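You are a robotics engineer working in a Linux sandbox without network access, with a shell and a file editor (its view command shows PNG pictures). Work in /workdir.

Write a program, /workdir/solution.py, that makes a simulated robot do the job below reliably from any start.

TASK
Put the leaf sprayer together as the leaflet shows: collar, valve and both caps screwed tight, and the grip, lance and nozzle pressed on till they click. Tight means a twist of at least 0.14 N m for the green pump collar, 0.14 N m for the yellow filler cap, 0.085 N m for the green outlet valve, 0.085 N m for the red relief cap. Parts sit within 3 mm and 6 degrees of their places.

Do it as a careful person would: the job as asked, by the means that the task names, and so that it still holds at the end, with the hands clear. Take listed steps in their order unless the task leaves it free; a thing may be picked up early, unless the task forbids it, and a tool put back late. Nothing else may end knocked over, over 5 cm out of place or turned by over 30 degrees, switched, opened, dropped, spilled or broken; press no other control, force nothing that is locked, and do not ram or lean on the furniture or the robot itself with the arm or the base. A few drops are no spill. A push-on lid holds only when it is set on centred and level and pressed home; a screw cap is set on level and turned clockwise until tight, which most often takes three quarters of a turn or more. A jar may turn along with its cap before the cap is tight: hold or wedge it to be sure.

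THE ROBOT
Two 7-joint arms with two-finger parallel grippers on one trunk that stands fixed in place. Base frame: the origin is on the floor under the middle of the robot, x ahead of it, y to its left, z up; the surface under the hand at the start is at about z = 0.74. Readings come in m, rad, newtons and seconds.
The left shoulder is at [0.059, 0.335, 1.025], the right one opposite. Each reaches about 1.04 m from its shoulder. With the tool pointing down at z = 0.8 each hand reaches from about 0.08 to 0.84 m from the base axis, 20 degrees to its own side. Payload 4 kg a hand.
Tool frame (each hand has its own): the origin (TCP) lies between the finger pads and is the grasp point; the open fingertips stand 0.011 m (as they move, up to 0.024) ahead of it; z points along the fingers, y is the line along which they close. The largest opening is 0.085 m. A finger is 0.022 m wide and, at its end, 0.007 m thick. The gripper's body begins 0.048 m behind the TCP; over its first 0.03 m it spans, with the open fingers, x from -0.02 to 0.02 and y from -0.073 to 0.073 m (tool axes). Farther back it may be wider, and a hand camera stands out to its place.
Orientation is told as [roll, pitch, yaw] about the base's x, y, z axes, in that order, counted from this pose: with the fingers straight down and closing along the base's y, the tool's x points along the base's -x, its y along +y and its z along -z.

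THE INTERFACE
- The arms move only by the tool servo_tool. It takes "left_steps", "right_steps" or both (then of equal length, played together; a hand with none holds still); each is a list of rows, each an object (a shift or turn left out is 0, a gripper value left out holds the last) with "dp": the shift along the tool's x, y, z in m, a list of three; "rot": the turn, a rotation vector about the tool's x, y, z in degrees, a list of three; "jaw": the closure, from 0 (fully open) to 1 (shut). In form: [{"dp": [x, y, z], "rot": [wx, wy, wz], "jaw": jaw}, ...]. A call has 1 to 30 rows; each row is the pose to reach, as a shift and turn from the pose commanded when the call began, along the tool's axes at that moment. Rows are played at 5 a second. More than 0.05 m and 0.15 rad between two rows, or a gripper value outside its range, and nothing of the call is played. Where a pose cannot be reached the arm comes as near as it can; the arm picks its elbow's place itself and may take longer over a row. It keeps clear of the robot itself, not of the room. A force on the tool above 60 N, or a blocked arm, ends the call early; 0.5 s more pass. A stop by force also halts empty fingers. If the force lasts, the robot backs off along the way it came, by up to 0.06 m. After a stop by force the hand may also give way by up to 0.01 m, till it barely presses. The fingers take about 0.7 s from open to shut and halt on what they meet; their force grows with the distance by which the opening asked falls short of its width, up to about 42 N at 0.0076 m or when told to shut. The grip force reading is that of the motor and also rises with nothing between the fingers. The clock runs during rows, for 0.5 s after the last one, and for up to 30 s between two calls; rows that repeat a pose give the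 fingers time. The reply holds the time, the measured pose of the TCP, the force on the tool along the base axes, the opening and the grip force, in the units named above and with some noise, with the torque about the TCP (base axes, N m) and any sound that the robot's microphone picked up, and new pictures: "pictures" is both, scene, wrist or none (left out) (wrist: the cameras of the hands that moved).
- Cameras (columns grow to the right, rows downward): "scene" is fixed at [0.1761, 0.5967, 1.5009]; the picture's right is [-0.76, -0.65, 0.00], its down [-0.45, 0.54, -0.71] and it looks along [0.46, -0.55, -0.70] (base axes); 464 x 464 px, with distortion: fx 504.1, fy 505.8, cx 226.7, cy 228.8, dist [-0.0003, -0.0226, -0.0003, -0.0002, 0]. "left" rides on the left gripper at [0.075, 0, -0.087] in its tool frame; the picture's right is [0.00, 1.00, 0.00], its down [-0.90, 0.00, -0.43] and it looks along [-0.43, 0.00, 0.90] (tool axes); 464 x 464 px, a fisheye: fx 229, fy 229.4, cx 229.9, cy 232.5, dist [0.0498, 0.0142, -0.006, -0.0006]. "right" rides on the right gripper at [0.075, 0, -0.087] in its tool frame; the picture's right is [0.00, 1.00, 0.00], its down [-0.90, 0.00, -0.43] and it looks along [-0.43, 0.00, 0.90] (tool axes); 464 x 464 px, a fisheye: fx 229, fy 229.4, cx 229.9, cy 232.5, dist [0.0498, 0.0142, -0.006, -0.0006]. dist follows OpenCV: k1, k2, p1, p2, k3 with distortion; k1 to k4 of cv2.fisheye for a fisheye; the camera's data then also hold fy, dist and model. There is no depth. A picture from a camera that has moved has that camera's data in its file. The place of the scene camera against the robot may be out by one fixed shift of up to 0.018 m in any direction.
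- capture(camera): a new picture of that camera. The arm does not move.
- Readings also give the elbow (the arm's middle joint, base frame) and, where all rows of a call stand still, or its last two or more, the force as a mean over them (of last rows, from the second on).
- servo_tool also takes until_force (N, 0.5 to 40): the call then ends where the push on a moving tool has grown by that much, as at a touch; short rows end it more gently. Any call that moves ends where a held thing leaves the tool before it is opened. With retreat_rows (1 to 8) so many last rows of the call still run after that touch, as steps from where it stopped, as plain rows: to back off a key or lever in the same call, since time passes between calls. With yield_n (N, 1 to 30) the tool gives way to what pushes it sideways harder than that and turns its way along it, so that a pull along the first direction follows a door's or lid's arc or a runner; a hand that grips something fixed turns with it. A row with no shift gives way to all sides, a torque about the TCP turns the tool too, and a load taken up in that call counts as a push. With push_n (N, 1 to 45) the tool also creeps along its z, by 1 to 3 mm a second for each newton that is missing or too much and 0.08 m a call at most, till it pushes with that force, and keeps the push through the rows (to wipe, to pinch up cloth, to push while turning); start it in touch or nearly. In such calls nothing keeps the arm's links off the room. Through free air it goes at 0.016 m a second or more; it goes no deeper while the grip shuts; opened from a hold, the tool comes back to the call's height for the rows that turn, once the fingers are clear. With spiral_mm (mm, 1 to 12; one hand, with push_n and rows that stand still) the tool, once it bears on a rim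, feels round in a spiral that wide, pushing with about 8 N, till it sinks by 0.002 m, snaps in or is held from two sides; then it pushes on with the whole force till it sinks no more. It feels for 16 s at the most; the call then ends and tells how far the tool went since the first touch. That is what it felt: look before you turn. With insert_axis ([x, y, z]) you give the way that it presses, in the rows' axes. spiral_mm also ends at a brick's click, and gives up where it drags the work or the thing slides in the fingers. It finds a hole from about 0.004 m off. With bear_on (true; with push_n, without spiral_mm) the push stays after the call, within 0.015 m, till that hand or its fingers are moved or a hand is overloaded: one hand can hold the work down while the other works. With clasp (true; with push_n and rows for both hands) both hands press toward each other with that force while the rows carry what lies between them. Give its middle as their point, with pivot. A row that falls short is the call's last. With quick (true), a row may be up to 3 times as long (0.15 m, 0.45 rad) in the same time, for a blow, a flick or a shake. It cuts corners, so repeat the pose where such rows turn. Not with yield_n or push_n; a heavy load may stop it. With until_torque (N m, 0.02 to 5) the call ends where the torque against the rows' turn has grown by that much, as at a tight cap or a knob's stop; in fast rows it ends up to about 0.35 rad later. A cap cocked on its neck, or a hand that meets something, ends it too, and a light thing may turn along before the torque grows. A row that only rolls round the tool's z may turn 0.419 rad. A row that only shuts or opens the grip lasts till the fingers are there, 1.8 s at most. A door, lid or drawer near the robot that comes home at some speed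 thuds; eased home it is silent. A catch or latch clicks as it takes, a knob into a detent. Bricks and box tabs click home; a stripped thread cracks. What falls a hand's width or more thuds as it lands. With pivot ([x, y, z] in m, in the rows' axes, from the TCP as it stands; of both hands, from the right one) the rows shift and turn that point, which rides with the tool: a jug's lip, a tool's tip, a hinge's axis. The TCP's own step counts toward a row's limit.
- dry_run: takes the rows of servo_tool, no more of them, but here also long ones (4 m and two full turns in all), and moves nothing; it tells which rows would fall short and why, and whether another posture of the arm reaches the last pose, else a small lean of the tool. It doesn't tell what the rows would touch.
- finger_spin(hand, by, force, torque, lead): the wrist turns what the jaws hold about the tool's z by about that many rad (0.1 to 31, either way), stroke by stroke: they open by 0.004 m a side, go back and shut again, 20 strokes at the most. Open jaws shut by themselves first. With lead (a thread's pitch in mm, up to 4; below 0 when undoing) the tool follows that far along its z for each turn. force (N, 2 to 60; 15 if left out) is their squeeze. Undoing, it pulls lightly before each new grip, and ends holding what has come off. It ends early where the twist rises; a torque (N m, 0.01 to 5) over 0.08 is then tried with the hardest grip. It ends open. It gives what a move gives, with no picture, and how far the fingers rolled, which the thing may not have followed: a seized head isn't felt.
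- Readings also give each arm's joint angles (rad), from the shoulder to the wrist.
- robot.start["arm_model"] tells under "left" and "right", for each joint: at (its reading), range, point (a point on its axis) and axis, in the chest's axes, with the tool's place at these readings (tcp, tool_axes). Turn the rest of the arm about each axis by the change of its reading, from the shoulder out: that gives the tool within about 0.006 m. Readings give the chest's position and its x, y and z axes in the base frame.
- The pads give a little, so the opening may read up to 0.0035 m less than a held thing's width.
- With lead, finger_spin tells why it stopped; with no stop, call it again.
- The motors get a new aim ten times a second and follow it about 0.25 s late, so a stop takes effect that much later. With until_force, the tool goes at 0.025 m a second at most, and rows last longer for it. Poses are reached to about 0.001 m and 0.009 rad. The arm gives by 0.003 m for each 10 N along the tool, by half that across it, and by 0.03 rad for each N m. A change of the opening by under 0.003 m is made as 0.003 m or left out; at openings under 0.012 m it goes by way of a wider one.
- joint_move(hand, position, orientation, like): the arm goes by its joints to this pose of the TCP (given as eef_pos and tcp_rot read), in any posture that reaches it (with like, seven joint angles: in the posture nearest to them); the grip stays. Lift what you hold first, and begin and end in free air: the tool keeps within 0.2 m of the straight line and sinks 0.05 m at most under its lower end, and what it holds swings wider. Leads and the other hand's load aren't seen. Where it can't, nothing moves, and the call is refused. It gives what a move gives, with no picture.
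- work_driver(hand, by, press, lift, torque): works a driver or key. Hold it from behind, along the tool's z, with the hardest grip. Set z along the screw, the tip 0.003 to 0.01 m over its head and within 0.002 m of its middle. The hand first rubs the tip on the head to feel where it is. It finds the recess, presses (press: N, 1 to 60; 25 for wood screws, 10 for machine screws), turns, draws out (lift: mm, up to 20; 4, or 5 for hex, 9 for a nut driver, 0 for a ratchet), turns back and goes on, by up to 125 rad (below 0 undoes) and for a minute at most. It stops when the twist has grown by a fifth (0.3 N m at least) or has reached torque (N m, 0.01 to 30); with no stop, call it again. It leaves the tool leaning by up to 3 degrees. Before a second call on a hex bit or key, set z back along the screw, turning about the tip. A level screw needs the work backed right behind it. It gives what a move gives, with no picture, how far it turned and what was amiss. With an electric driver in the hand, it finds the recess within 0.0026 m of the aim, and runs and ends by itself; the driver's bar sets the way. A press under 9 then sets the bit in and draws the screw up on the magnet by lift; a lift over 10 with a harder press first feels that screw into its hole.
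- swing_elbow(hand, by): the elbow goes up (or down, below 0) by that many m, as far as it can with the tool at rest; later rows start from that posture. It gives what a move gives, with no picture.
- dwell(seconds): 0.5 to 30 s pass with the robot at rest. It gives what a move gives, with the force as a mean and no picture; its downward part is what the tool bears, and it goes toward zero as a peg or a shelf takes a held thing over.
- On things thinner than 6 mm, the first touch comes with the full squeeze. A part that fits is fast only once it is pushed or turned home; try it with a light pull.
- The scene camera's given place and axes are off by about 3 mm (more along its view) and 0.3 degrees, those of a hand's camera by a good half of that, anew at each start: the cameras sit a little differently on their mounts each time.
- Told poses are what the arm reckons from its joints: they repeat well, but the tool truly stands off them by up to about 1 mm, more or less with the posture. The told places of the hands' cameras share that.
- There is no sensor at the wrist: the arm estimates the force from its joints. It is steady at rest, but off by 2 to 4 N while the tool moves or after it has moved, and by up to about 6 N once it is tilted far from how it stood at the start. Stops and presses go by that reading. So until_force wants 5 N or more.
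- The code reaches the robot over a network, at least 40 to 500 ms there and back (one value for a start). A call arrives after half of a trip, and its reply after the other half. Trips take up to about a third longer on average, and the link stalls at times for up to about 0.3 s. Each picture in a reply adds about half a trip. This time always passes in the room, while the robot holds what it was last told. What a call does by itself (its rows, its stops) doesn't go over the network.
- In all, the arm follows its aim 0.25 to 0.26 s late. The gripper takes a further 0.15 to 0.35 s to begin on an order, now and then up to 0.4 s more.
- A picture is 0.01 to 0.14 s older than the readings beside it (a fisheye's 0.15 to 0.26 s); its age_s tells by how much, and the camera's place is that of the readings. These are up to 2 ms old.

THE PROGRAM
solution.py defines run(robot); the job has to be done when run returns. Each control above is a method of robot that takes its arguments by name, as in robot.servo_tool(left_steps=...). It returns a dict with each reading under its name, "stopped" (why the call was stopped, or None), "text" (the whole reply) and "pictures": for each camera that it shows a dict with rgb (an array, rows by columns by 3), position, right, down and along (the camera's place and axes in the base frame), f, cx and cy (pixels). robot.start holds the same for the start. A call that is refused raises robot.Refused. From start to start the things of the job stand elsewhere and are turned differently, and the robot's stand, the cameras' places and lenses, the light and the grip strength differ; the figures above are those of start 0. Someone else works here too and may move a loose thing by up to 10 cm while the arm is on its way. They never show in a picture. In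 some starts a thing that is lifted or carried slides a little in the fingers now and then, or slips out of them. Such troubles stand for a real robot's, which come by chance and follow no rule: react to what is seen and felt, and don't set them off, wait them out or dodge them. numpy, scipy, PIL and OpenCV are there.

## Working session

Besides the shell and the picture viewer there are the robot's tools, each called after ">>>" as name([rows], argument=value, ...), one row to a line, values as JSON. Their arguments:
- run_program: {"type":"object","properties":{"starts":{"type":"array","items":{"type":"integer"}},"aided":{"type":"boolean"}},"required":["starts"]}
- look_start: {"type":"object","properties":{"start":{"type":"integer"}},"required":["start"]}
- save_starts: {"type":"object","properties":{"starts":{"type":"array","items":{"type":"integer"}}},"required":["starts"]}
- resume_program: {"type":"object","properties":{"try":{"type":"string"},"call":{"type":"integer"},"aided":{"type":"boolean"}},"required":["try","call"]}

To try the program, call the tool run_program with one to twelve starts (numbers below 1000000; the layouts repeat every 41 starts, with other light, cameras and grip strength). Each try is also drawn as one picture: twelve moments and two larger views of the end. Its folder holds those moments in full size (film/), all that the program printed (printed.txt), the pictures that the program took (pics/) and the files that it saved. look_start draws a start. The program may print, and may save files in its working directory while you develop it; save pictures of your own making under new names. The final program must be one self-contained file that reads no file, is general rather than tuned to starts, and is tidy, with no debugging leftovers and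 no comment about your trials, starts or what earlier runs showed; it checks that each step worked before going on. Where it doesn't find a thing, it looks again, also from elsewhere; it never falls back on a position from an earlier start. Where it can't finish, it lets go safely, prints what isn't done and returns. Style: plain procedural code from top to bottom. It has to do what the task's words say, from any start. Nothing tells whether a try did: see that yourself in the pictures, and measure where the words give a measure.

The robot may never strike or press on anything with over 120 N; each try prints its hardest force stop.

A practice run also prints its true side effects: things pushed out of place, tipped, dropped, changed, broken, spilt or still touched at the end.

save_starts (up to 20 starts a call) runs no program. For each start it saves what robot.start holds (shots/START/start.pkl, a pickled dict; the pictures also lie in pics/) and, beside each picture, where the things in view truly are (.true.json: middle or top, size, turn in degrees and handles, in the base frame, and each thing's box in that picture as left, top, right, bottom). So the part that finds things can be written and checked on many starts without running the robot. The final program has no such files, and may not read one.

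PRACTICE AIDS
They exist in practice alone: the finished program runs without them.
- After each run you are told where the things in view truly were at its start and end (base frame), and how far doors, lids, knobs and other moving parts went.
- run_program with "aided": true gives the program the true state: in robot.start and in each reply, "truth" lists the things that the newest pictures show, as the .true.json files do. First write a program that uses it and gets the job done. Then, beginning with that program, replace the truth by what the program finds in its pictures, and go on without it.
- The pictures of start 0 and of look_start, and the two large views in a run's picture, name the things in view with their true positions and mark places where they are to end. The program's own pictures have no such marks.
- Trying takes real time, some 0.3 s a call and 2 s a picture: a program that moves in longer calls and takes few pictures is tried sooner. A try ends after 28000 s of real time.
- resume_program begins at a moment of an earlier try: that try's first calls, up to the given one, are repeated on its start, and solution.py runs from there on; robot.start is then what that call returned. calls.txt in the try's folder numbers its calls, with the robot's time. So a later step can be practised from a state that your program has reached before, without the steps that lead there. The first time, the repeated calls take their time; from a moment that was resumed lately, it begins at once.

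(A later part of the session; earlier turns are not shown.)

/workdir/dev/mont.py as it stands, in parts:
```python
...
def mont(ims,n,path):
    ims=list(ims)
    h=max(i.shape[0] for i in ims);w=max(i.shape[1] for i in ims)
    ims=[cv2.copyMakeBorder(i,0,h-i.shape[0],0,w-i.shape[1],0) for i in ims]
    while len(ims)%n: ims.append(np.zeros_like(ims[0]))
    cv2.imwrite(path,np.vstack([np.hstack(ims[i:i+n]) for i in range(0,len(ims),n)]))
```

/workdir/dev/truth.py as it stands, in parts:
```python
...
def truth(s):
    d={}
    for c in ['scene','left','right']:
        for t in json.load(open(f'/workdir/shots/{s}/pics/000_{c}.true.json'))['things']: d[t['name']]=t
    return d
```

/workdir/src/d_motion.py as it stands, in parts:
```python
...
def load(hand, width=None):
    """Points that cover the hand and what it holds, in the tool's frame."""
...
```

```bash
cd /workdir && cat dev/cam.py dev/truth.py dev/mont.py dev/ports.py dev/col.py; ls runs; ls runs/016_start0 | head -30; cat runs/016_start0/printed.txt | head -50
```

```text
import numpy as np, json, cv2, pickle
def load(base):
    p=json.load(open(base+'.json')); p['rgb']=cv2.imread(base+'.png')[:,:,::-1].copy()
    for k in('position','right','down','along','dist'): p[k]=np.array(p[k],float)
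    return p
def start(s): return pickle.load(open(f'/workdir/shots/{s}/start.pkl','rb'))
def axes(p): return np.array([p['right'],p['down'],p['along']],float)
def project(p,X):
    c=(np.asarray(X,float)-p['position'])@axes(p).T
    k=p['dist']
    if p['model']=='fisheye':
        r=np.hypot(c[...,0],c[...,1])+1e-12; th=np.arctan2(r,c[...,2]); t2=th*th
        d=th*(1+t2*(k[0]+t2*(k[1]+t2*(k[2]+t2*k[3]))))/r
        x,y=c[...,0]*d,c[...,1]*d
    else:
        a,b=c[...,0]/c[...,2],c[...,1]/c[...,2]; r2=a*a+b*b; g=1+r2*(k[0]+r2*(k[1]+r2*k[4]))
        x=a*g+2*k[2]*a*b+k[3]*(r2+2*a*a); y=b*g+k[2]*(r2+2*b*b)+2*k[3]*a*b
    return np.stack([p['f']*x+p['cx'],p['fy']*y+p['cy']],-1)
def rays(p,uv):
    uv=np.asarray(uv,float); x=(uv[...,0]-p['cx'])/p['f']; y=(uv[...,1]-p['cy'])/p['fy']; k=p['dist']
    if p['model']=='fisheye':
        d=np.hypot(x,y)+1e-12; th=d.copy()
        for _ in range(12):
            t2=th*th; th=d/(1+t2*(k[0]+t2*(k[1]+t2*(k[2]+t2*k[3]))))
        c=np.stack([x/d*np.sin(th),y/d*np.sin(th),np.cos(th)],-1)
    else:
        a,b=x,y
        for _ in range(8):
            r2=a*a+b*b; g=1+r2*(k[0]+r2*(k[1]+r2*k[4]))
            a,b=(x-2*k[2]*a*b-k[3]*(r2+2*a*a))/g,(y-k[2]*(r2+2*b*b)-2*k[3]*a*b)/g
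        c=np.stack([a,b,np.ones_like(a)],-1); c/=np.linalg.norm(c,axis=-1,keepdims=True)
    return c@axes(p)
def tri(os,ds):
    A=np.zeros((3,3));b=np.zeros(3)
    for o,d in zip(os,ds):
        M=np.eye(3)-np.outer(d,d);A+=M;b+=M@o
    return np.linalg.solve(A,b)
def onz(p,uv,z):
    d=rays(p,uv); return p['position']+d*((z-p['position'][2])/d[...,2])[...,None]
import json
def truth(s):
    d={}
    for c in ['scene','left','right']:
        for t in json.load(open(f'/workdir/shots/{s}/pics/000_{c}.true.json'))['things']: d[t['name']]=t
    return d
import cv2,numpy as np
def mont(ims,n,path):
    ims=list(ims)
    h=max(i.shape[0] for i in ims);w=max(i.shape[1] for i in ims)
    ims=[cv2.copyMakeBorder(i,0,h-i.shape[0],0,w-i.shape[1],0) for i in ims]
    while len(ims)%n: ims.append(np.zeros_like(ims[0]))
    cv2.imwrite(path,np.vstack([np.hstack(ims[i:i+n]) for i in range(0,len(ims),n)]))
import sys; sys.path.insert(0,'/workdir/dev')
from prof import *
from scipy.optimize import least_squares
from scipy.ndimage import map_coordinates, gaussian_filter
from scipy.spatial.transform import Rotation as Rot
np.set_printoptions(suppress=True,precision=2,linewidth=160)
def fix(p,e):
    A=axes(p); q=dict(p); q['position']=p['position']+e[:3]@A; B=Rot.from_rotvec(e[3:6]).as_matrix().T@A
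    q['right'],q['down'],q['along']=B
    if len(e)>6: q['f']=p['f']*(1+e[6]); q['fy']=p['fy']*(1+e[6])
    return q
def samp(g,uv): return map_coordinates(g,[uv[...,1],uv[...,0]],order=1)
def fit(P,k,nf=6):
    G=[gaussian_filter(p['rgb'].mean(2),0.6) for p in P]
    a=np.linspace(0,2*np.pi,48,endpoint=False);U=np.stack([np.cos(a),np.sin(a),0*a],1)
    X=np.array([[0,0.06,0.869,0.0148],[0,-0.062,0.859,0.021],[-0.037,0,0.857,0.0063],[0.037,0,0.857,0.0063]]); e=np.zeros(nf)
    for it in range(6):
        obs=[]; W=.003 if it<2 else .0012
        for p,g in zip(P,G):
            p=fix(p,e); o=[]
            for x in X:
                t=np.linspace(-W,W,31)
                pr=samp(g,project(p,k+x[:3]+U[:,None]*(x[3]+t)[None,:,None]))
                gr=np.gradient(pr,axis=1); w=np.clip(gr-0.6*gr.max(1,keepdims=True),0,None)+1e-9
                o.append(project(p,k+x[:3]+U*(x[3]+(w*t).sum(1)/w.sum(1))[:,None]))
            obs.append(o)
        def res(v):
            X=v[:16].reshape(4,4)
            return np.concatenate([np.linalg.norm(onz(fix(p,v[16:]),o,x[2])[:,:2]-k[:2]-x[:2],axis=1)-x[3] for p,oo in zip(P,obs) for o,x in zip(oo,X)]+[v[16:19]*0.3,v[19:22]*0.3])*1000
        f=least_squares(res,np.r_[X.ravel(),e],loss='soft_l1',f_scale=0.2,x_scale=1e-3); X=f.x[:16].reshape(4,4); e=f.x[16:]
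    print(X*1000,e*1000,np.std(f.fun))
    for r in f.fun[:-6].reshape(len(P),4,48): print([np.linalg.lstsq(np.c_[U[:,:2],np.ones(48)],q,rcond=None)[0].round(1).tolist() for q in r])
if __name__=='__main__':
    P=[pickle.load(open(f,'rb'))['pic'] for f in sorted(glob.glob('s0*_port.pkl')+glob.glob('s0*tank_*.pkl'))]
    fit(P,np.array([0.66,-0.1,0])); fit(P,np.array([0.66,-0.1,0]),7)
    P=[load(f'../005_start1/pics/{n:03d}_right') for n in(6,9,16,22,25)]
    fit(P,np.array([0.61,-0.05,0]))
import sys,json,glob; sys.path.insert(0,'/workdir/dev')
from cam import *; from truth import truth
np.set_printoptions(suppress=True,precision=2,linewidth=170)
import collections
D=collections.defaultdict(list); W=[]
def px(p,X):
    uv=project(p,X).round().astype(int); ok=(uv>=0).all(-1)&(uv<464).all(-1); uv=uv[ok]; return p['rgb'][uv[:,1],uv[:,0]].astype(float)
for s in list(range(43))+[82]:
    T=truth(s); k=np.array(T['sprayer tank']['centre'])+[0,.0255,0]
    for c in('left','right'):
        p=load(f'/workdir/shots/{s}/pics/000_{c}')
        seen={t['name'] for t in json.load(open(f'/workdir/shots/{s}/pics/000_{c}.true.json'))['things']}
        g=np.stack(np.meshgrid(np.linspace(-.05,.05,15),np.linspace(-.09,.09,15),[0]),-1).reshape(-1,3)
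        w=px(p,g+[k[0],k[1],.8436]); 
        if len(w)<50: continue
        w=w[w.sum(1)>np.percentile(w.sum(1),60)]; w=np.median(w,0)
        if w.min()<90: continue
        b=np.median(px(p,g*[.5,2,1]+[k[0]-.11,k[1],.7486]),0); t=np.median(px(p,g*[.5,2,1]+[k[0]-.25,k[1],.74]),0)
        W.append(np.r_[s,w,b,t]); D['board'].append(b/w); D['table'].append(t/w)
        for n in seen:
            t=T[n]
            if n.startswith(('sprayer','mus')) or t['centre'][0]>p['position'][0]+.25: continue
            X=np.array(t['centre']); 
            if n=='pump seal': X=X+[0,.0195,0]
            if n in('nozzle filter','relief poppet'): X=X+[0,0,.006]
            if n=='pump plunger': X=X+[0,.006,-.045]
            v=px(p,X[None])
            if len(v): D[n].append(v[0]/w)
W=np.array(W); print(W[:14]); print(np.percentile(W[:,1:4]/W[:,2:3],[0,5,50,95,100],axis=0),np.percentile(W[:,2],[0,5,50,95,100]))
for n,v in D.items():
    v=np.array(v); hsv=cv2.cvtColor(v[None].astype(np.float32),cv2.COLOR_RGB2HSV)[0]; hsv[:,0]=(hsv[:,0]+60)%360-60
    print(f'{n:22s}',len(v),'H',np.percentile(hsv[:,0],[5,50,95]).round(),'S',np.percentile(hsv[:,1],[5,50,95]),'V',np.percentile(hsv[:,2],[5,50,95]))
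004_start1
005_start1
006_start2
007_start40
008_start28
009_start6
010_start6
011_start6
012_start6
013_start6
014_start6
015_start6
016_start0
016_start12
016_start18
016_start19
016_start26
016_start29
016_start7
016_start9
calls.txt
film
film.png
pics
printed.txt
shots.pkl
solution.py
survey right 7.5 [-0.6  0.5 -0.6  1.5  0.3  1.2  1.4] [-0.2  0.5  0.   1.5  0.   1.2  1.6]
survey right 2.9 [-0.4  0.7 -0.4  1.2  0.3  1.1  0.7] [-0.2  0.6  0.   1.2 -0.   1.1  0.9]
survey right 3.1 [ 0.   0.9 -0.5  0.9  0.4  1.3  1. ] [ 0.2  0.8  0.   0.9 -0.   1.2  1.2]
survey right 3.0 [-0.1  0.6 -0.7  1.5  0.3  1.2  1.2] [0.3 0.5 0.  1.5 0.  1.2 1.5]
tank right 2.9 [ 0.2  0.9 -0.4  0.9  0.3  1.4  0.5] [0.3 0.9 0.  0.9 0.  1.4 0.7]
tank right 4.3 [ 0.4  0.9 -0.   0.9  0.   1.4 -1.1] [ 0.4  0.9  0.   0.9  0.   1.4 -1.1]
tank right 3.5 [ 0.5  0.7  0.2  1.2 -0.1  1.  -2. ] [ 0.4  0.7  0.   1.2  0.   1.  -2.1]
tank right 10.6 [ 0.1  1.  -0.7  0.7  0.6  1.5  2.2] [0.3 1.  0.  0.7 0.  1.4 2.4]
strainer right 4.1 [-0.   1.1 -0.6  0.8  0.5  1.2  1.4] [ 0.1  1.   0.   0.8 -0.   1.1  1.6]
strainer right 4.4 [-0.2  1.  -0.7  1.1  0.8  0.8  2.1] [ 0.1  0.9  0.   1.2 -0.   0.6  2.6]
dip tube right 3.7 [-0.4  1.  -0.7  0.9  0.6  1.2  2. ] [-0.2  0.9  0.   0.9 -0.   1.1  2.3]
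dip tube right 9.3 [-0.1  0.9  0.1  1.  -0.1  1.1 -1.5] [-0.1  0.9  0.   1.   0.   1.  -1.6]
yellow cap right 2.2 [-0.   0.9  0.1  1.  -0.1  1.2 -1.6] [-0.1  0.9  0.   1.   0.   1.2 -1.7]
yellow cap right 5.6 [-0.3  0.9 -0.3  1.2  0.3  1.1  0.3] [-0.1  0.9  0.   1.2  0.   1.1  0.5]
nozzle right 2.3 [-0.2  0.8 -0.4  1.4  0.3  1.   0.1] [0.  0.8 0.  1.4 0.  1.  0.3]
nozzle right 5.6 [ 0.2  0.8  0.2  1.3 -0.1  1.  -1.7] [ 0.1  0.8  0.   1.3  0.   1.  -1.8]
red cap right 3.4 [-0.1  0.7  0.2  1.5 -0.1  0.9 -1.4] [-0.3  0.7  0.   1.5  0.   0.9 -1.5]
red cap right 5.5 [-0.5  0.8 -0.4  1.5  0.3  0.9  0.4] [-0.3  0.7  0.   1.6  0.   0.8  0.7]
valve right 2.9 [-0.4  0.5 -0.3  1.9  0.2  0.7  0. ] [-0.2  0.5  0.   1.9  0.   0.7  0.2]
valve right 5.5 [-0.   0.6  0.2  1.9 -0.2  0.7 -1.7] [-0.2  0.6  0.   1.8  0.   0.7 -1.9]
filter right 3.4 [ 0.3  0.6  0.1  1.8 -0.1  0.7 -1.8] [ 0.2  0.6  0.   1.8  0.   0.7 -1.9]
filter right 5.7 [-0.1  0.6 -0.4  1.9  0.3  0.6 -0.1] [0.1 0.6 0.  1.9 0.  0.6 0.2]
survey left 6.2 [-0.   0.5 -0.3  1.5  0.1  1.2  1.5] [0.2 0.5 0.  1.5 0.  1.2 1.6]
survey left 2.6 [ 0.   0.7 -0.2  1.2  0.1  1.1  1.2] [ 0.1  0.7  0.   1.2 -0.   1.1  1.3]
survey left 3.0 [ 0.3  0.8 -0.3  1.1  0.2  0.9  1.2] [ 0.4  0.7  0.   1.1 -0.   0.8  1.3]
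survey left 2.7 [ 0.5  0.7 -0.2  1.1  0.1  1.4  0.7] [0.6 0.7 0.  1.1 0.  1.3 0.8]
tank left 2.7 [ 0.6  0.9 -0.1  0.8  0.1  1.2  0.4] [ 0.6  0.9  0.   0.8 -0.   1.2  0.4]
tank left 4.3 [ 0.7  1.   0.2  0.8 -0.2  1.2 -1.3] [ 0.6  1.   0.   0.7  0.   1.2 -1.3]
tank left 3.6 [ 0.8  0.8  0.4  1.1 -0.4  0.8 -2.1] [ 0.6  0.8  0.   1.1  0.   0.8 -2.4]
tank left 10.6 [ 0.5  1.1 -0.5  0.6  0.4  1.3  2.1] [ 0.6  1.   0.   0.6 -0.   1.3  2.2]
seal left 3.5 [ 0.6  1.  -0.5  1.   0.5  1.2  2.1] [0.8 1.  0.  1.  0.  1.2 2.3]
seal left 6.3 [ 0.8  0.9 -0.1  1.2  0.   1.   0.2] [0.8 0.9 0.  1.2 0.  1.  0.2]
ball left 4.1 [ 0.3  0.6 -0.1  1.9  0.1  0.7  0.6] [0.4 0.6 0.  1.9 0.  0.7 0.7]
ball left 5.7 [ 0.7  0.7  0.4  1.8 -0.4  0.7 -1.1] [ 0.5  0.6  0.   1.8  0.   0.7 -1.5]
poppet left 3.7 [ 0.4  0.6  0.5  1.8 -0.4  0.8 -1.1] [ 0.1  0.6  0.   1.8  0.   0.8 -1.5]
poppet left 5.5 [ 0.   0.6  0.   1.9 -0.   0.7  0.7] [-0.   0.6  0.   1.9  0.   0.7  0.7]
grip left 11.1 [ 0.2  0.7  0.3  2.4  0.2 -0.8  2.5] [ 0.   0.7  0.   2.3  0.  -0.7  2.8]
grip left 16.2 [-0.1  0.8 -0.2  2.3 -0.1 -0.8 -2.3] [ 0.1  0.8  0.   2.3 -0.  -0.8 -2.5]
collar left 11.3 [ 0.4  0.9  0.   1.  -0.   1.2 -0.4] [ 0.4  0.9  0.   1.   0.   1.2 -0.4]
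collar left 5.9 [ 0.6  1.1  0.4  0.9 -0.4  1.3 -2.3] [ 0.4  1.1  0.   0.9  0.   1.2 -2.5]
lance left 3.1 [ 0.3  0.8  0.4  1.2 -0.3  1.  -1.7] [ 0.2  0.8  0.   1.1  0.   1.  -1.9]
lance left 8.9 [-0.1  0.9 -0.4  1.2  0.4  1.   1.4] [ 0.1  0.8  0.   1.2 -0.   0.9  1.6]
plunger left 3.7 [ 0.2  1.  -0.2  0.7  0.2  1.5  0.4] [0.2 1.  0.  0.7 0.  1.5 0.5]
plunger left 4.1 [-0.   0.9 -0.5  1.1  0.5  1.   1.6] [ 0.2  0.8  0.   1.1 -0.   1.   1.9]
barrel left 2.7 [-0.4  0.7 -0.6  1.5  0.7  0.6  2. ] [-0.   0.6  0.   1.5 -0.   0.5  2.5]
barrel left 10.9 [ 0.3  0.8  0.5  1.6 -0.7  0.6 -1.6] [ 0.   0.7  0.   1.5  0.   0.5 -2.1]
```

View /workdir/start0/pics/000_scene.png

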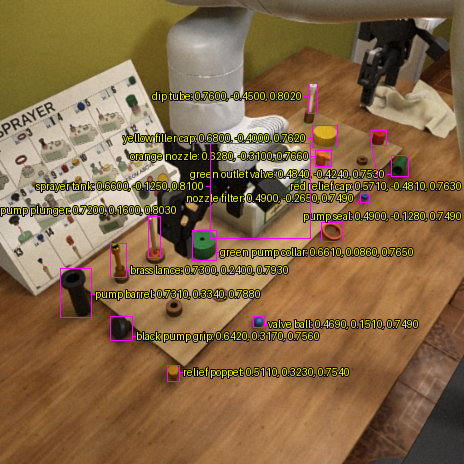

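View /workdir/dev/leaf.png

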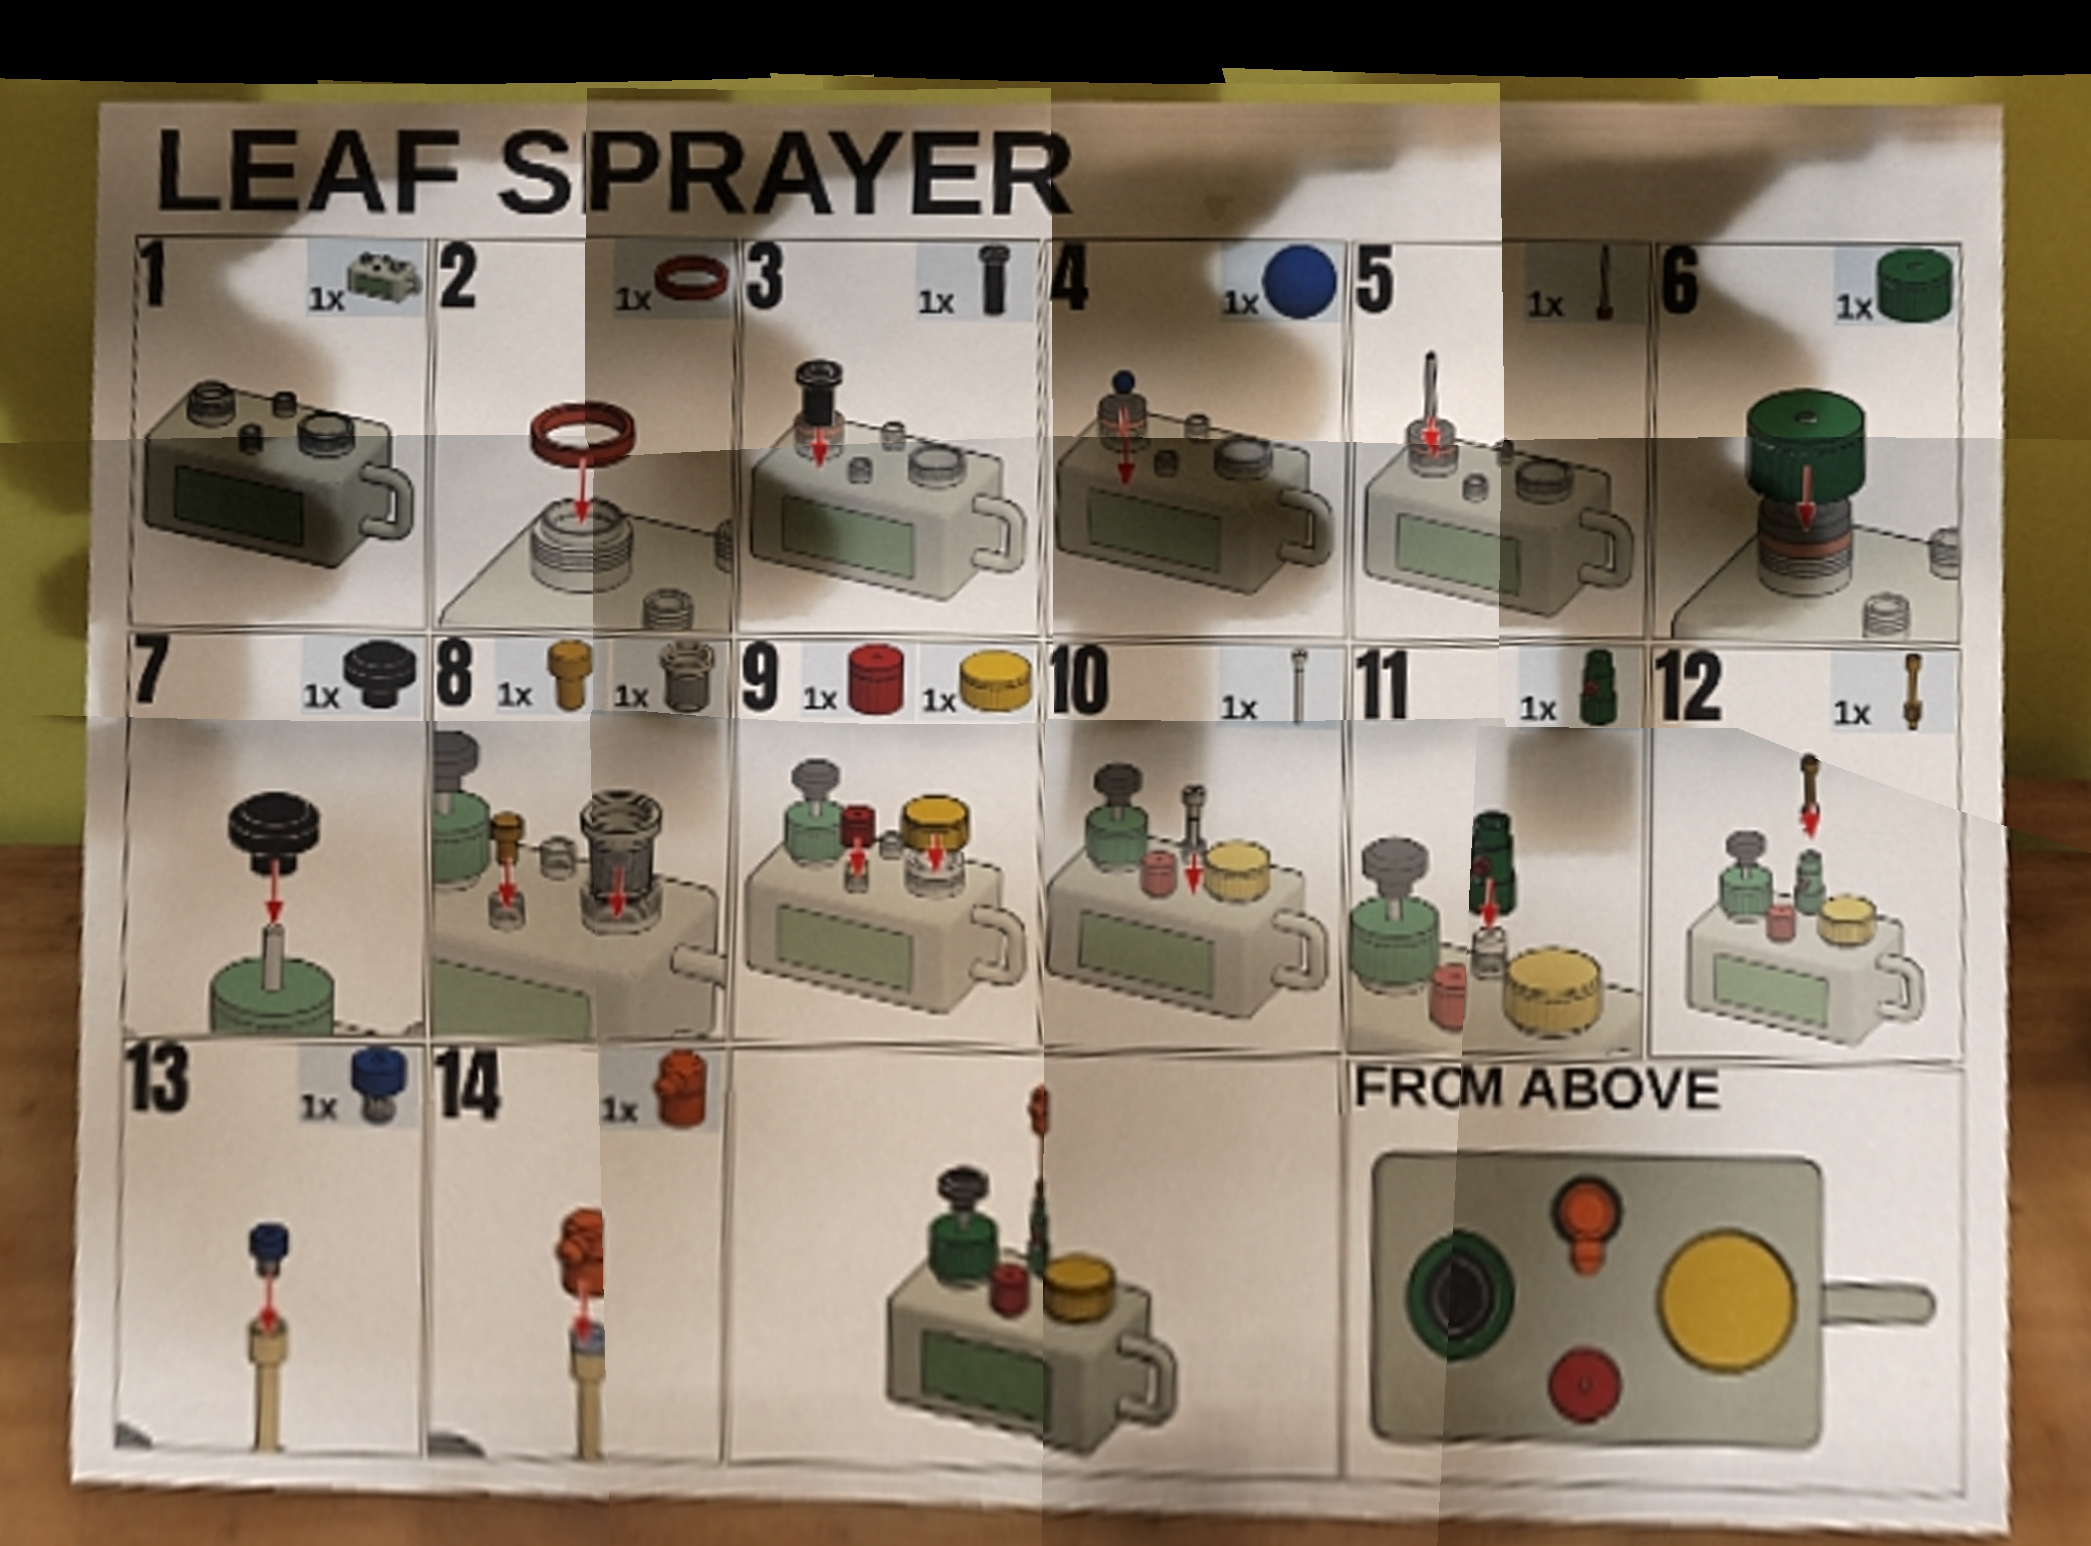

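```bash
cd /workdir && cat > dev/ds.py <<'E'
import sys,pickle,glob; sys.path.insert(0,'/workdir/dev')
import numpy as np,cv2
from mont import mont
np.set_printoptions(suppress=True,precision=2,linewidth=170)
def shots(s): return pickle.load(open(f'/workdir/runs/016_start{s}/shots.pkl','rb'))
E
python3 - <<'E'
exec(open('dev/ds.py').read())
S=shots(12)
print([(i,s['tag'],s['hand'][0]) for i,s in enumerate(S)])
for t in S[4]['truth']: print(t)
mont([s['pic']['rgb'][:,:,::-1] for s in S if s['tag'] in('survey','start','tank')][:12],4,'pics/m.png')
for s in (9,12,19,29,0):
    S=shots(s); last=None
    for i,sh in enumerate(S):
        for t in sh['truth']:
            if 'leaflet' in t['name']:
                c=np.array(t['centre'])
                if last is None or np.abs(c-last).max()>0.0015: print(s,i,sh['tag'],sh['hand'],c,t['size'],sh['reading'][sh['hand']+'_eef_pos'])
                last=c
E
```

```text
[(0, 'start', 'l'), (1, 'start', 'r'), (2, 'survey', 'r'), (3, 'survey', 'r'), (4, 'survey', 'r'), (5, 'survey', 'r'), (6, 'tank', 'r'), (7, 'tank', 'r'), (8, 'tank', 'r'), (9, 'tank', 'r'), (10, 'strainer', 'r'), (11, 'strainer', 'r'), (12, 'dip tube', 'r'), (13, 'dip tube', 'r'), (14, 'yellow cap', 'r'), (15, 'yellow cap', 'r'), (16, 'nozzle', 'r'), (17, 'nozzle', 'r'), (18, 'red cap', 'r'), (19, 'red cap', 'r'), (20, 'valve', 'r'), (21, 'valve', 'r'), (22, 'filter', 'r'), (23, 'filter', 'r'), (24, 'survey', 'l'), (25, 'survey', 'l'), (26, 'survey', 'l'), (27, 'survey', 'l'), (28, 'tank', 'l'), (29, 'tank', 'l'), (30, 'tank', 'l'), (31, 'tank', 'l'), (32, 'seal', 'l'), (33, 'seal', 'l'), (34, 'ball', 'l'), (35, 'ball', 'l'), (36, 'poppet', 'l'), (37, 'poppet', 'l'), (38, 'grip', 'l'), (39, 'grip', 'l'), (40, 'collar', 'l'), (41, 'collar', 'l'), (42, 'lance', 'l'),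 (43, 'lance', 'l'), (44, 'plunger', 'l'), (45, 'plunger', 'l'), (46, 'barrel', 'l'), (47, 'barrel', 'l')]
{'name': 'pump seal', 'centre': [0.515, 0.042, 0.753], 'size': [0.043, 0.043, 0.008], 'yaw': -88.0, 'tilt': 0, 'foot_top_z': [0.749, 0.757]}
{'name': 'pump barrel', 'centre': [0.65, 0.289, 0.797], 'size': [0.042, 0.042, 0.096], 'yaw': -80.0, 'tilt': 0, 'foot_top_z': [0.749, 0.845]}
{'name': 'valve ball', 'centre': [0.587, 0.274, 0.758], 'size': [0.019, 0.019, 0.019], 'yaw': 52.0, 'tilt': 0, 'foot_top_z': [0.749, 0.768]}
{'name': 'pump plunger', 'centre': [0.72, 0.16, 0.803], 'size': [0.021, 0.021, 0.109], 'yaw': -90.0, 'tilt': 0, 'foot_top_z': [0.749, 0.858]}
{'name': 'filler strainer', 'centre': [0.869, -0.268, 0.763], 'size': [0.05, 0.05, 0.052], 'yaw': 73.0, 'tilt': 83, 'foot_top_z': [0.729, 0.796]}
{'name': 'dip tube', 'centre': [0.76, -0.45, 0.802], 'size': [0.019, 0.019, 0.106], 'yaw': -90.0, 'tilt': 0, 'foot_top_z': [0.749, 0.855]}
{'name': 'nozzle filter', 'centre': [0.446, -0.237, 0.749], 'size': [0.016, 0.016, 0.019], 'yaw': 138.0, 'tilt': 0, 'foot_top_z': [0.74, 0.759]}
{'name': 'relief poppet', 'centre': [0.592, 0.163, 0.763], 'size': [0.019, 0.019, 0.028], 'yaw': -115.0, 'tilt': 0, 'foot_top_z': [0.749, 0.777]}
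{'name': 'green pump collar', 'centre': [0.645, 0.057, 0.765], 'size': [0.054, 0.054, 0.033], 'yaw': -13.0, 'tilt': 0, 'foot_top_z': [0.749, 0.782]}
{'name': 'black pump grip', 'centre': [0.792, 0.224, 0.763], 'size': [0.04, 0.04, 0.029], 'yaw': -2.0, 'tilt': 0, 'foot_top_z': [0.749, 0.778]}
{'name': 'yellow filler cap', 'centre': [0.636, -0.382, 0.762], 'size': [0.059, 0.059, 0.027], 'yaw': 71.0, 'tilt': 0, 'foot_top_z': [0.749, 0.776]}
{'name': 'green outlet valve', 'centre': [0.461, -0.417, 0.753], 'size': [0.03, 0.035, 0.059], 'yaw': -104.0, 'tilt': 94, 'foot_top_z': [0.732, 0.774]}
{'name': 'brass lance', 'centre': [0.73, 0.24, 0.793], 'size': [0.018, 0.018, 0.089], 'yaw': -90.0, 'tilt': 0, 'foot_top_z': [0.749, 0.838]}
{'name': 'orange nozzle', 'centre': [0.628, -0.31, 0.766], 'size': [0.024, 0.038, 0.034], 'yaw': -90.0, 'tilt': 0, 'foot_top_z': [0.749, 0.783]}
{'name': 'red relief cap', 'centre': [0.544, -0.451, 0.763], 'size': [0.03, 0.03, 0.028], 'yaw': 1.0, 'tilt': 0, 'foot_top_z': [0.749, 0.777]}
{'name': 'sprayer tank', 'centre': [0.66, -0.125, 0.81], 'size': [0.251, 0.12, 0.122], 'yaw': -90.0, 'tilt': 0, 'foot_top_z': [0.749, 0.87]}
9 25 survey left [0.88 0.26 0.87] [0.42, 0.193, 0.265] [0.6627, 0.3304, 0.9787]
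12 25 survey left [0.93 0.18 0.87] [0.42, 0.193, 0.265] [0.686, 0.2549, 0.9736]
19 25 survey left [0.87 0.22 0.87] [0.42, 0.193, 0.265] [0.6616, 0.2799, 0.9789]
29 25 survey left [0.87 0.29 0.87] [0.42, 0.193, 0.265] [0.6616, 0.3807, 0.979]
0 24 survey left [0.92 0.16 0.87] [0.42, 0.193, 0.265] [0.5329, 0.2472, 0.9784]
```

View /workdir/pics/m.png

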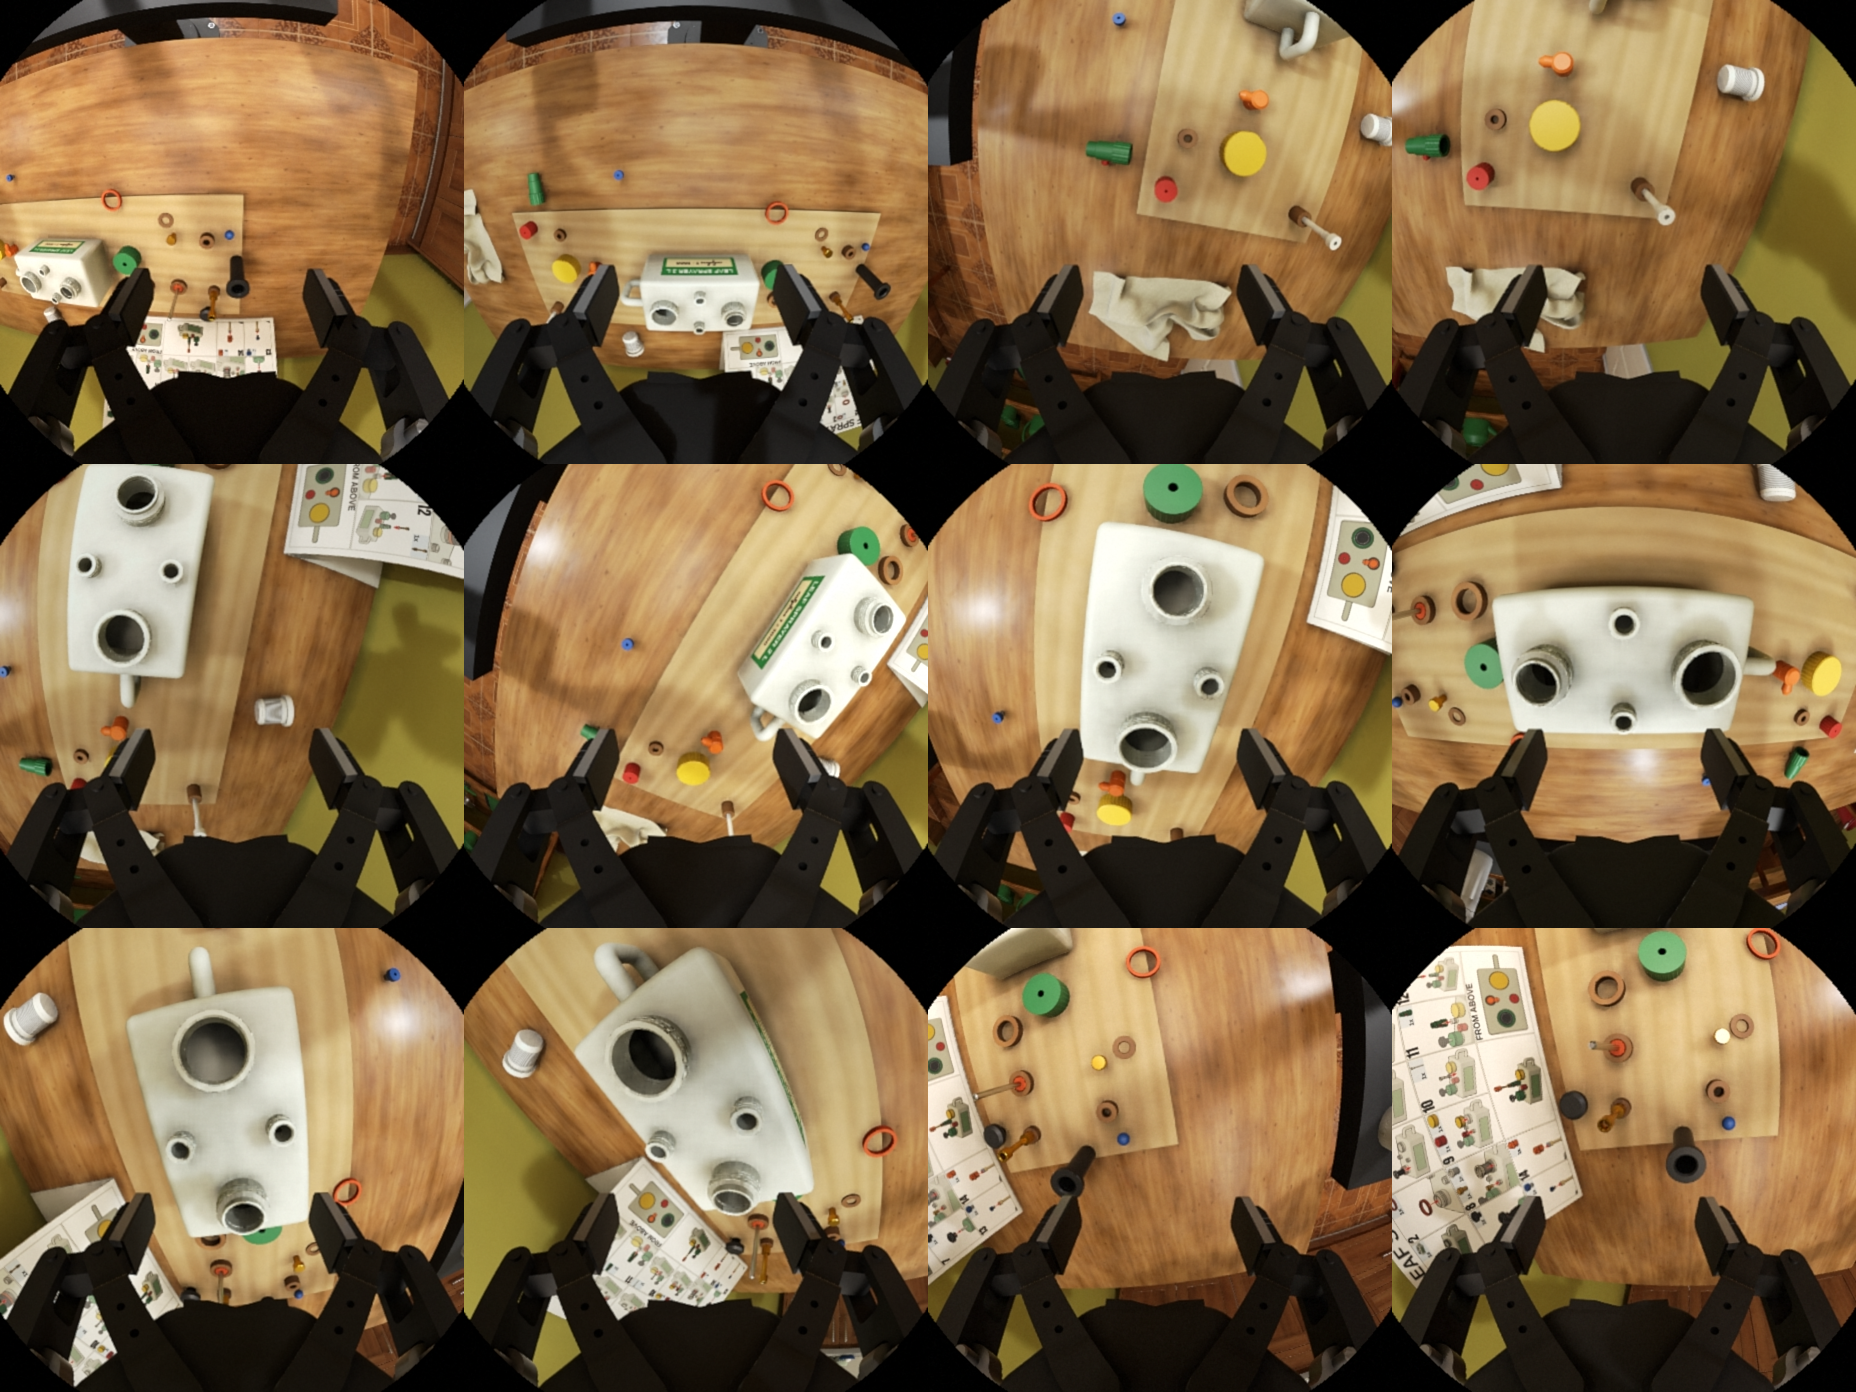

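```bash
cd /workdir && python3 - <<'E'
exec(open('dev/ds.py').read())
from truth import truth
for s in list(range(43))+[82]:
    T=truth(s); k=np.array(T['sprayer tank']['centre'])
    L=[t for n,t in T.items() if 'leaflet' in n]
    if L: print(s,(np.array(L[0]['centre'])-k)[:2]*1000,L[0]['yaw'],L[0]['tilt'],end=' | ')
print()
for s in (0,7,9,12,18,19,26,29):
    S=shots(s); k=np.array(truth(s)['sprayer tank']['centre'])
    L=[t for sh in S for t in sh['truth'] if 'leaflet' in t['name']]
    if L: print(s,(np.array(L[0]['centre'])-k)[:2]*1000,L[0]['yaw'],L[-1]['centre'],L[0])
print(set(n for s in range(41) for n in truth(s)))
E
grep -n "" runs/016_start12/calls.txt | head -20
```

```text
0 [262. 285.] -90.0 [0.922, 0.16, 0.873] {'name': 'sprayer leaflet', 'centre': [0.922, 0.16, 0.873], 'size': [0.42, 0.193, 0.265], 'yaw': -90.0, 'tilt': 0, 'foot_top_z': [0.74, 1.005]}
7 [262. 285.] -90.0 [0.972, 0.21, 0.873] {'name': 'sprayer leaflet', 'centre': [0.972, 0.21, 0.873], 'size': [0.42, 0.193, 0.265], 'yaw': -90.0, 'tilt': 0, 'foot_top_z': [0.74, 1.005]}
9 [267. 280.] -90.0 [0.877, 0.255, 0.873] {'name': 'sprayer leaflet', 'centre': [0.877, 0.255, 0.873], 'size': [0.42, 0.193, 0.265], 'yaw': -90.0, 'tilt': 0, 'foot_top_z': [0.74, 1.005]}
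12 [269. 303.] -89.0 [0.929, 0.178, 0.873] {'name': 'sprayer leaflet', 'centre': [0.929, 0.178, 0.873], 'size': [0.42, 0.193, 0.265], 'yaw': -89.0, 'tilt': 0, 'foot_top_z': [0.74, 1.005]}
18 [264. 306.] -89.0 [0.874, 0.231, 0.873] {'name': 'sprayer leaflet', 'centre': [0.874, 0.231, 0.873], 'size': [0.42, 0.193, 0.265], 'yaw': -89.0, 'tilt': 0, 'foot_top_z': [0.74, 1.005]}
19 [264. 297.] -91.0 [0.874, 0.222, 0.873] {'name': 'sprayer leaflet', 'centre': [0.874, 0.222, 0.873], 'size': [0.42, 0.193, 0.265], 'yaw': -91.0, 'tilt': 0, 'foot_top_z': [0.74, 1.005]}
26 [262. 285.] -90.0 [0.922, 0.16, 0.873] {'name': 'sprayer leaflet', 'centre': [0.922, 0.16, 0.873], 'size': [0.42, 0.193, 0.265], 'yaw': -90.0, 'tilt': 0, 'foot_top_z': [0.74, 1.005]}
29 [264. 266.] -90.0 [0.874, 0.291, 0.873] {'name': 'sprayer leaflet', 'centre': [0.874, 0.291, 0.873], 'size': [0.42, 0.193, 0.265], 'yaw': -90.0, 'tilt': 0, 'foot_top_z': [0.74, 1.005]}
{'pump plunger', 'filler strainer', 'sprayer board', 'relief poppet', 'green outlet valve', 'pump barrel', 'red relief cap', 'black pump grip', 'yellow filler cap', 'pump seal', 'sprayer tank', 'green pump collar', 'nozzle filter', 'brass lance', 'dip tube', 'orange nozzle', 'valve ball'}
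1:1 3.7 s servo_tool
2:2 7.4 s servo_tool
3:3 7.8 s capture
4:4 10.0 s servo_tool
5:5 10.4 s capture
6:6 13.2 s servo_tool
7:7 13.6 s capture
8:8 16.1 s servo_tool
9:9 16.5 s capture
10:10 18.8 s servo_tool
11:11 19.1 s capture
12:12 23.0 s servo_tool
13:13 23.4 s capture
14:14 27.6 s servo_tool
15:15 28.0 s capture
16:16 30.3 s servo_tool
17:17 30.7 s capture
18:18 34.1 s servo_tool
19:19 34.5 s capture
20:20 41.0 s servo_tool
```

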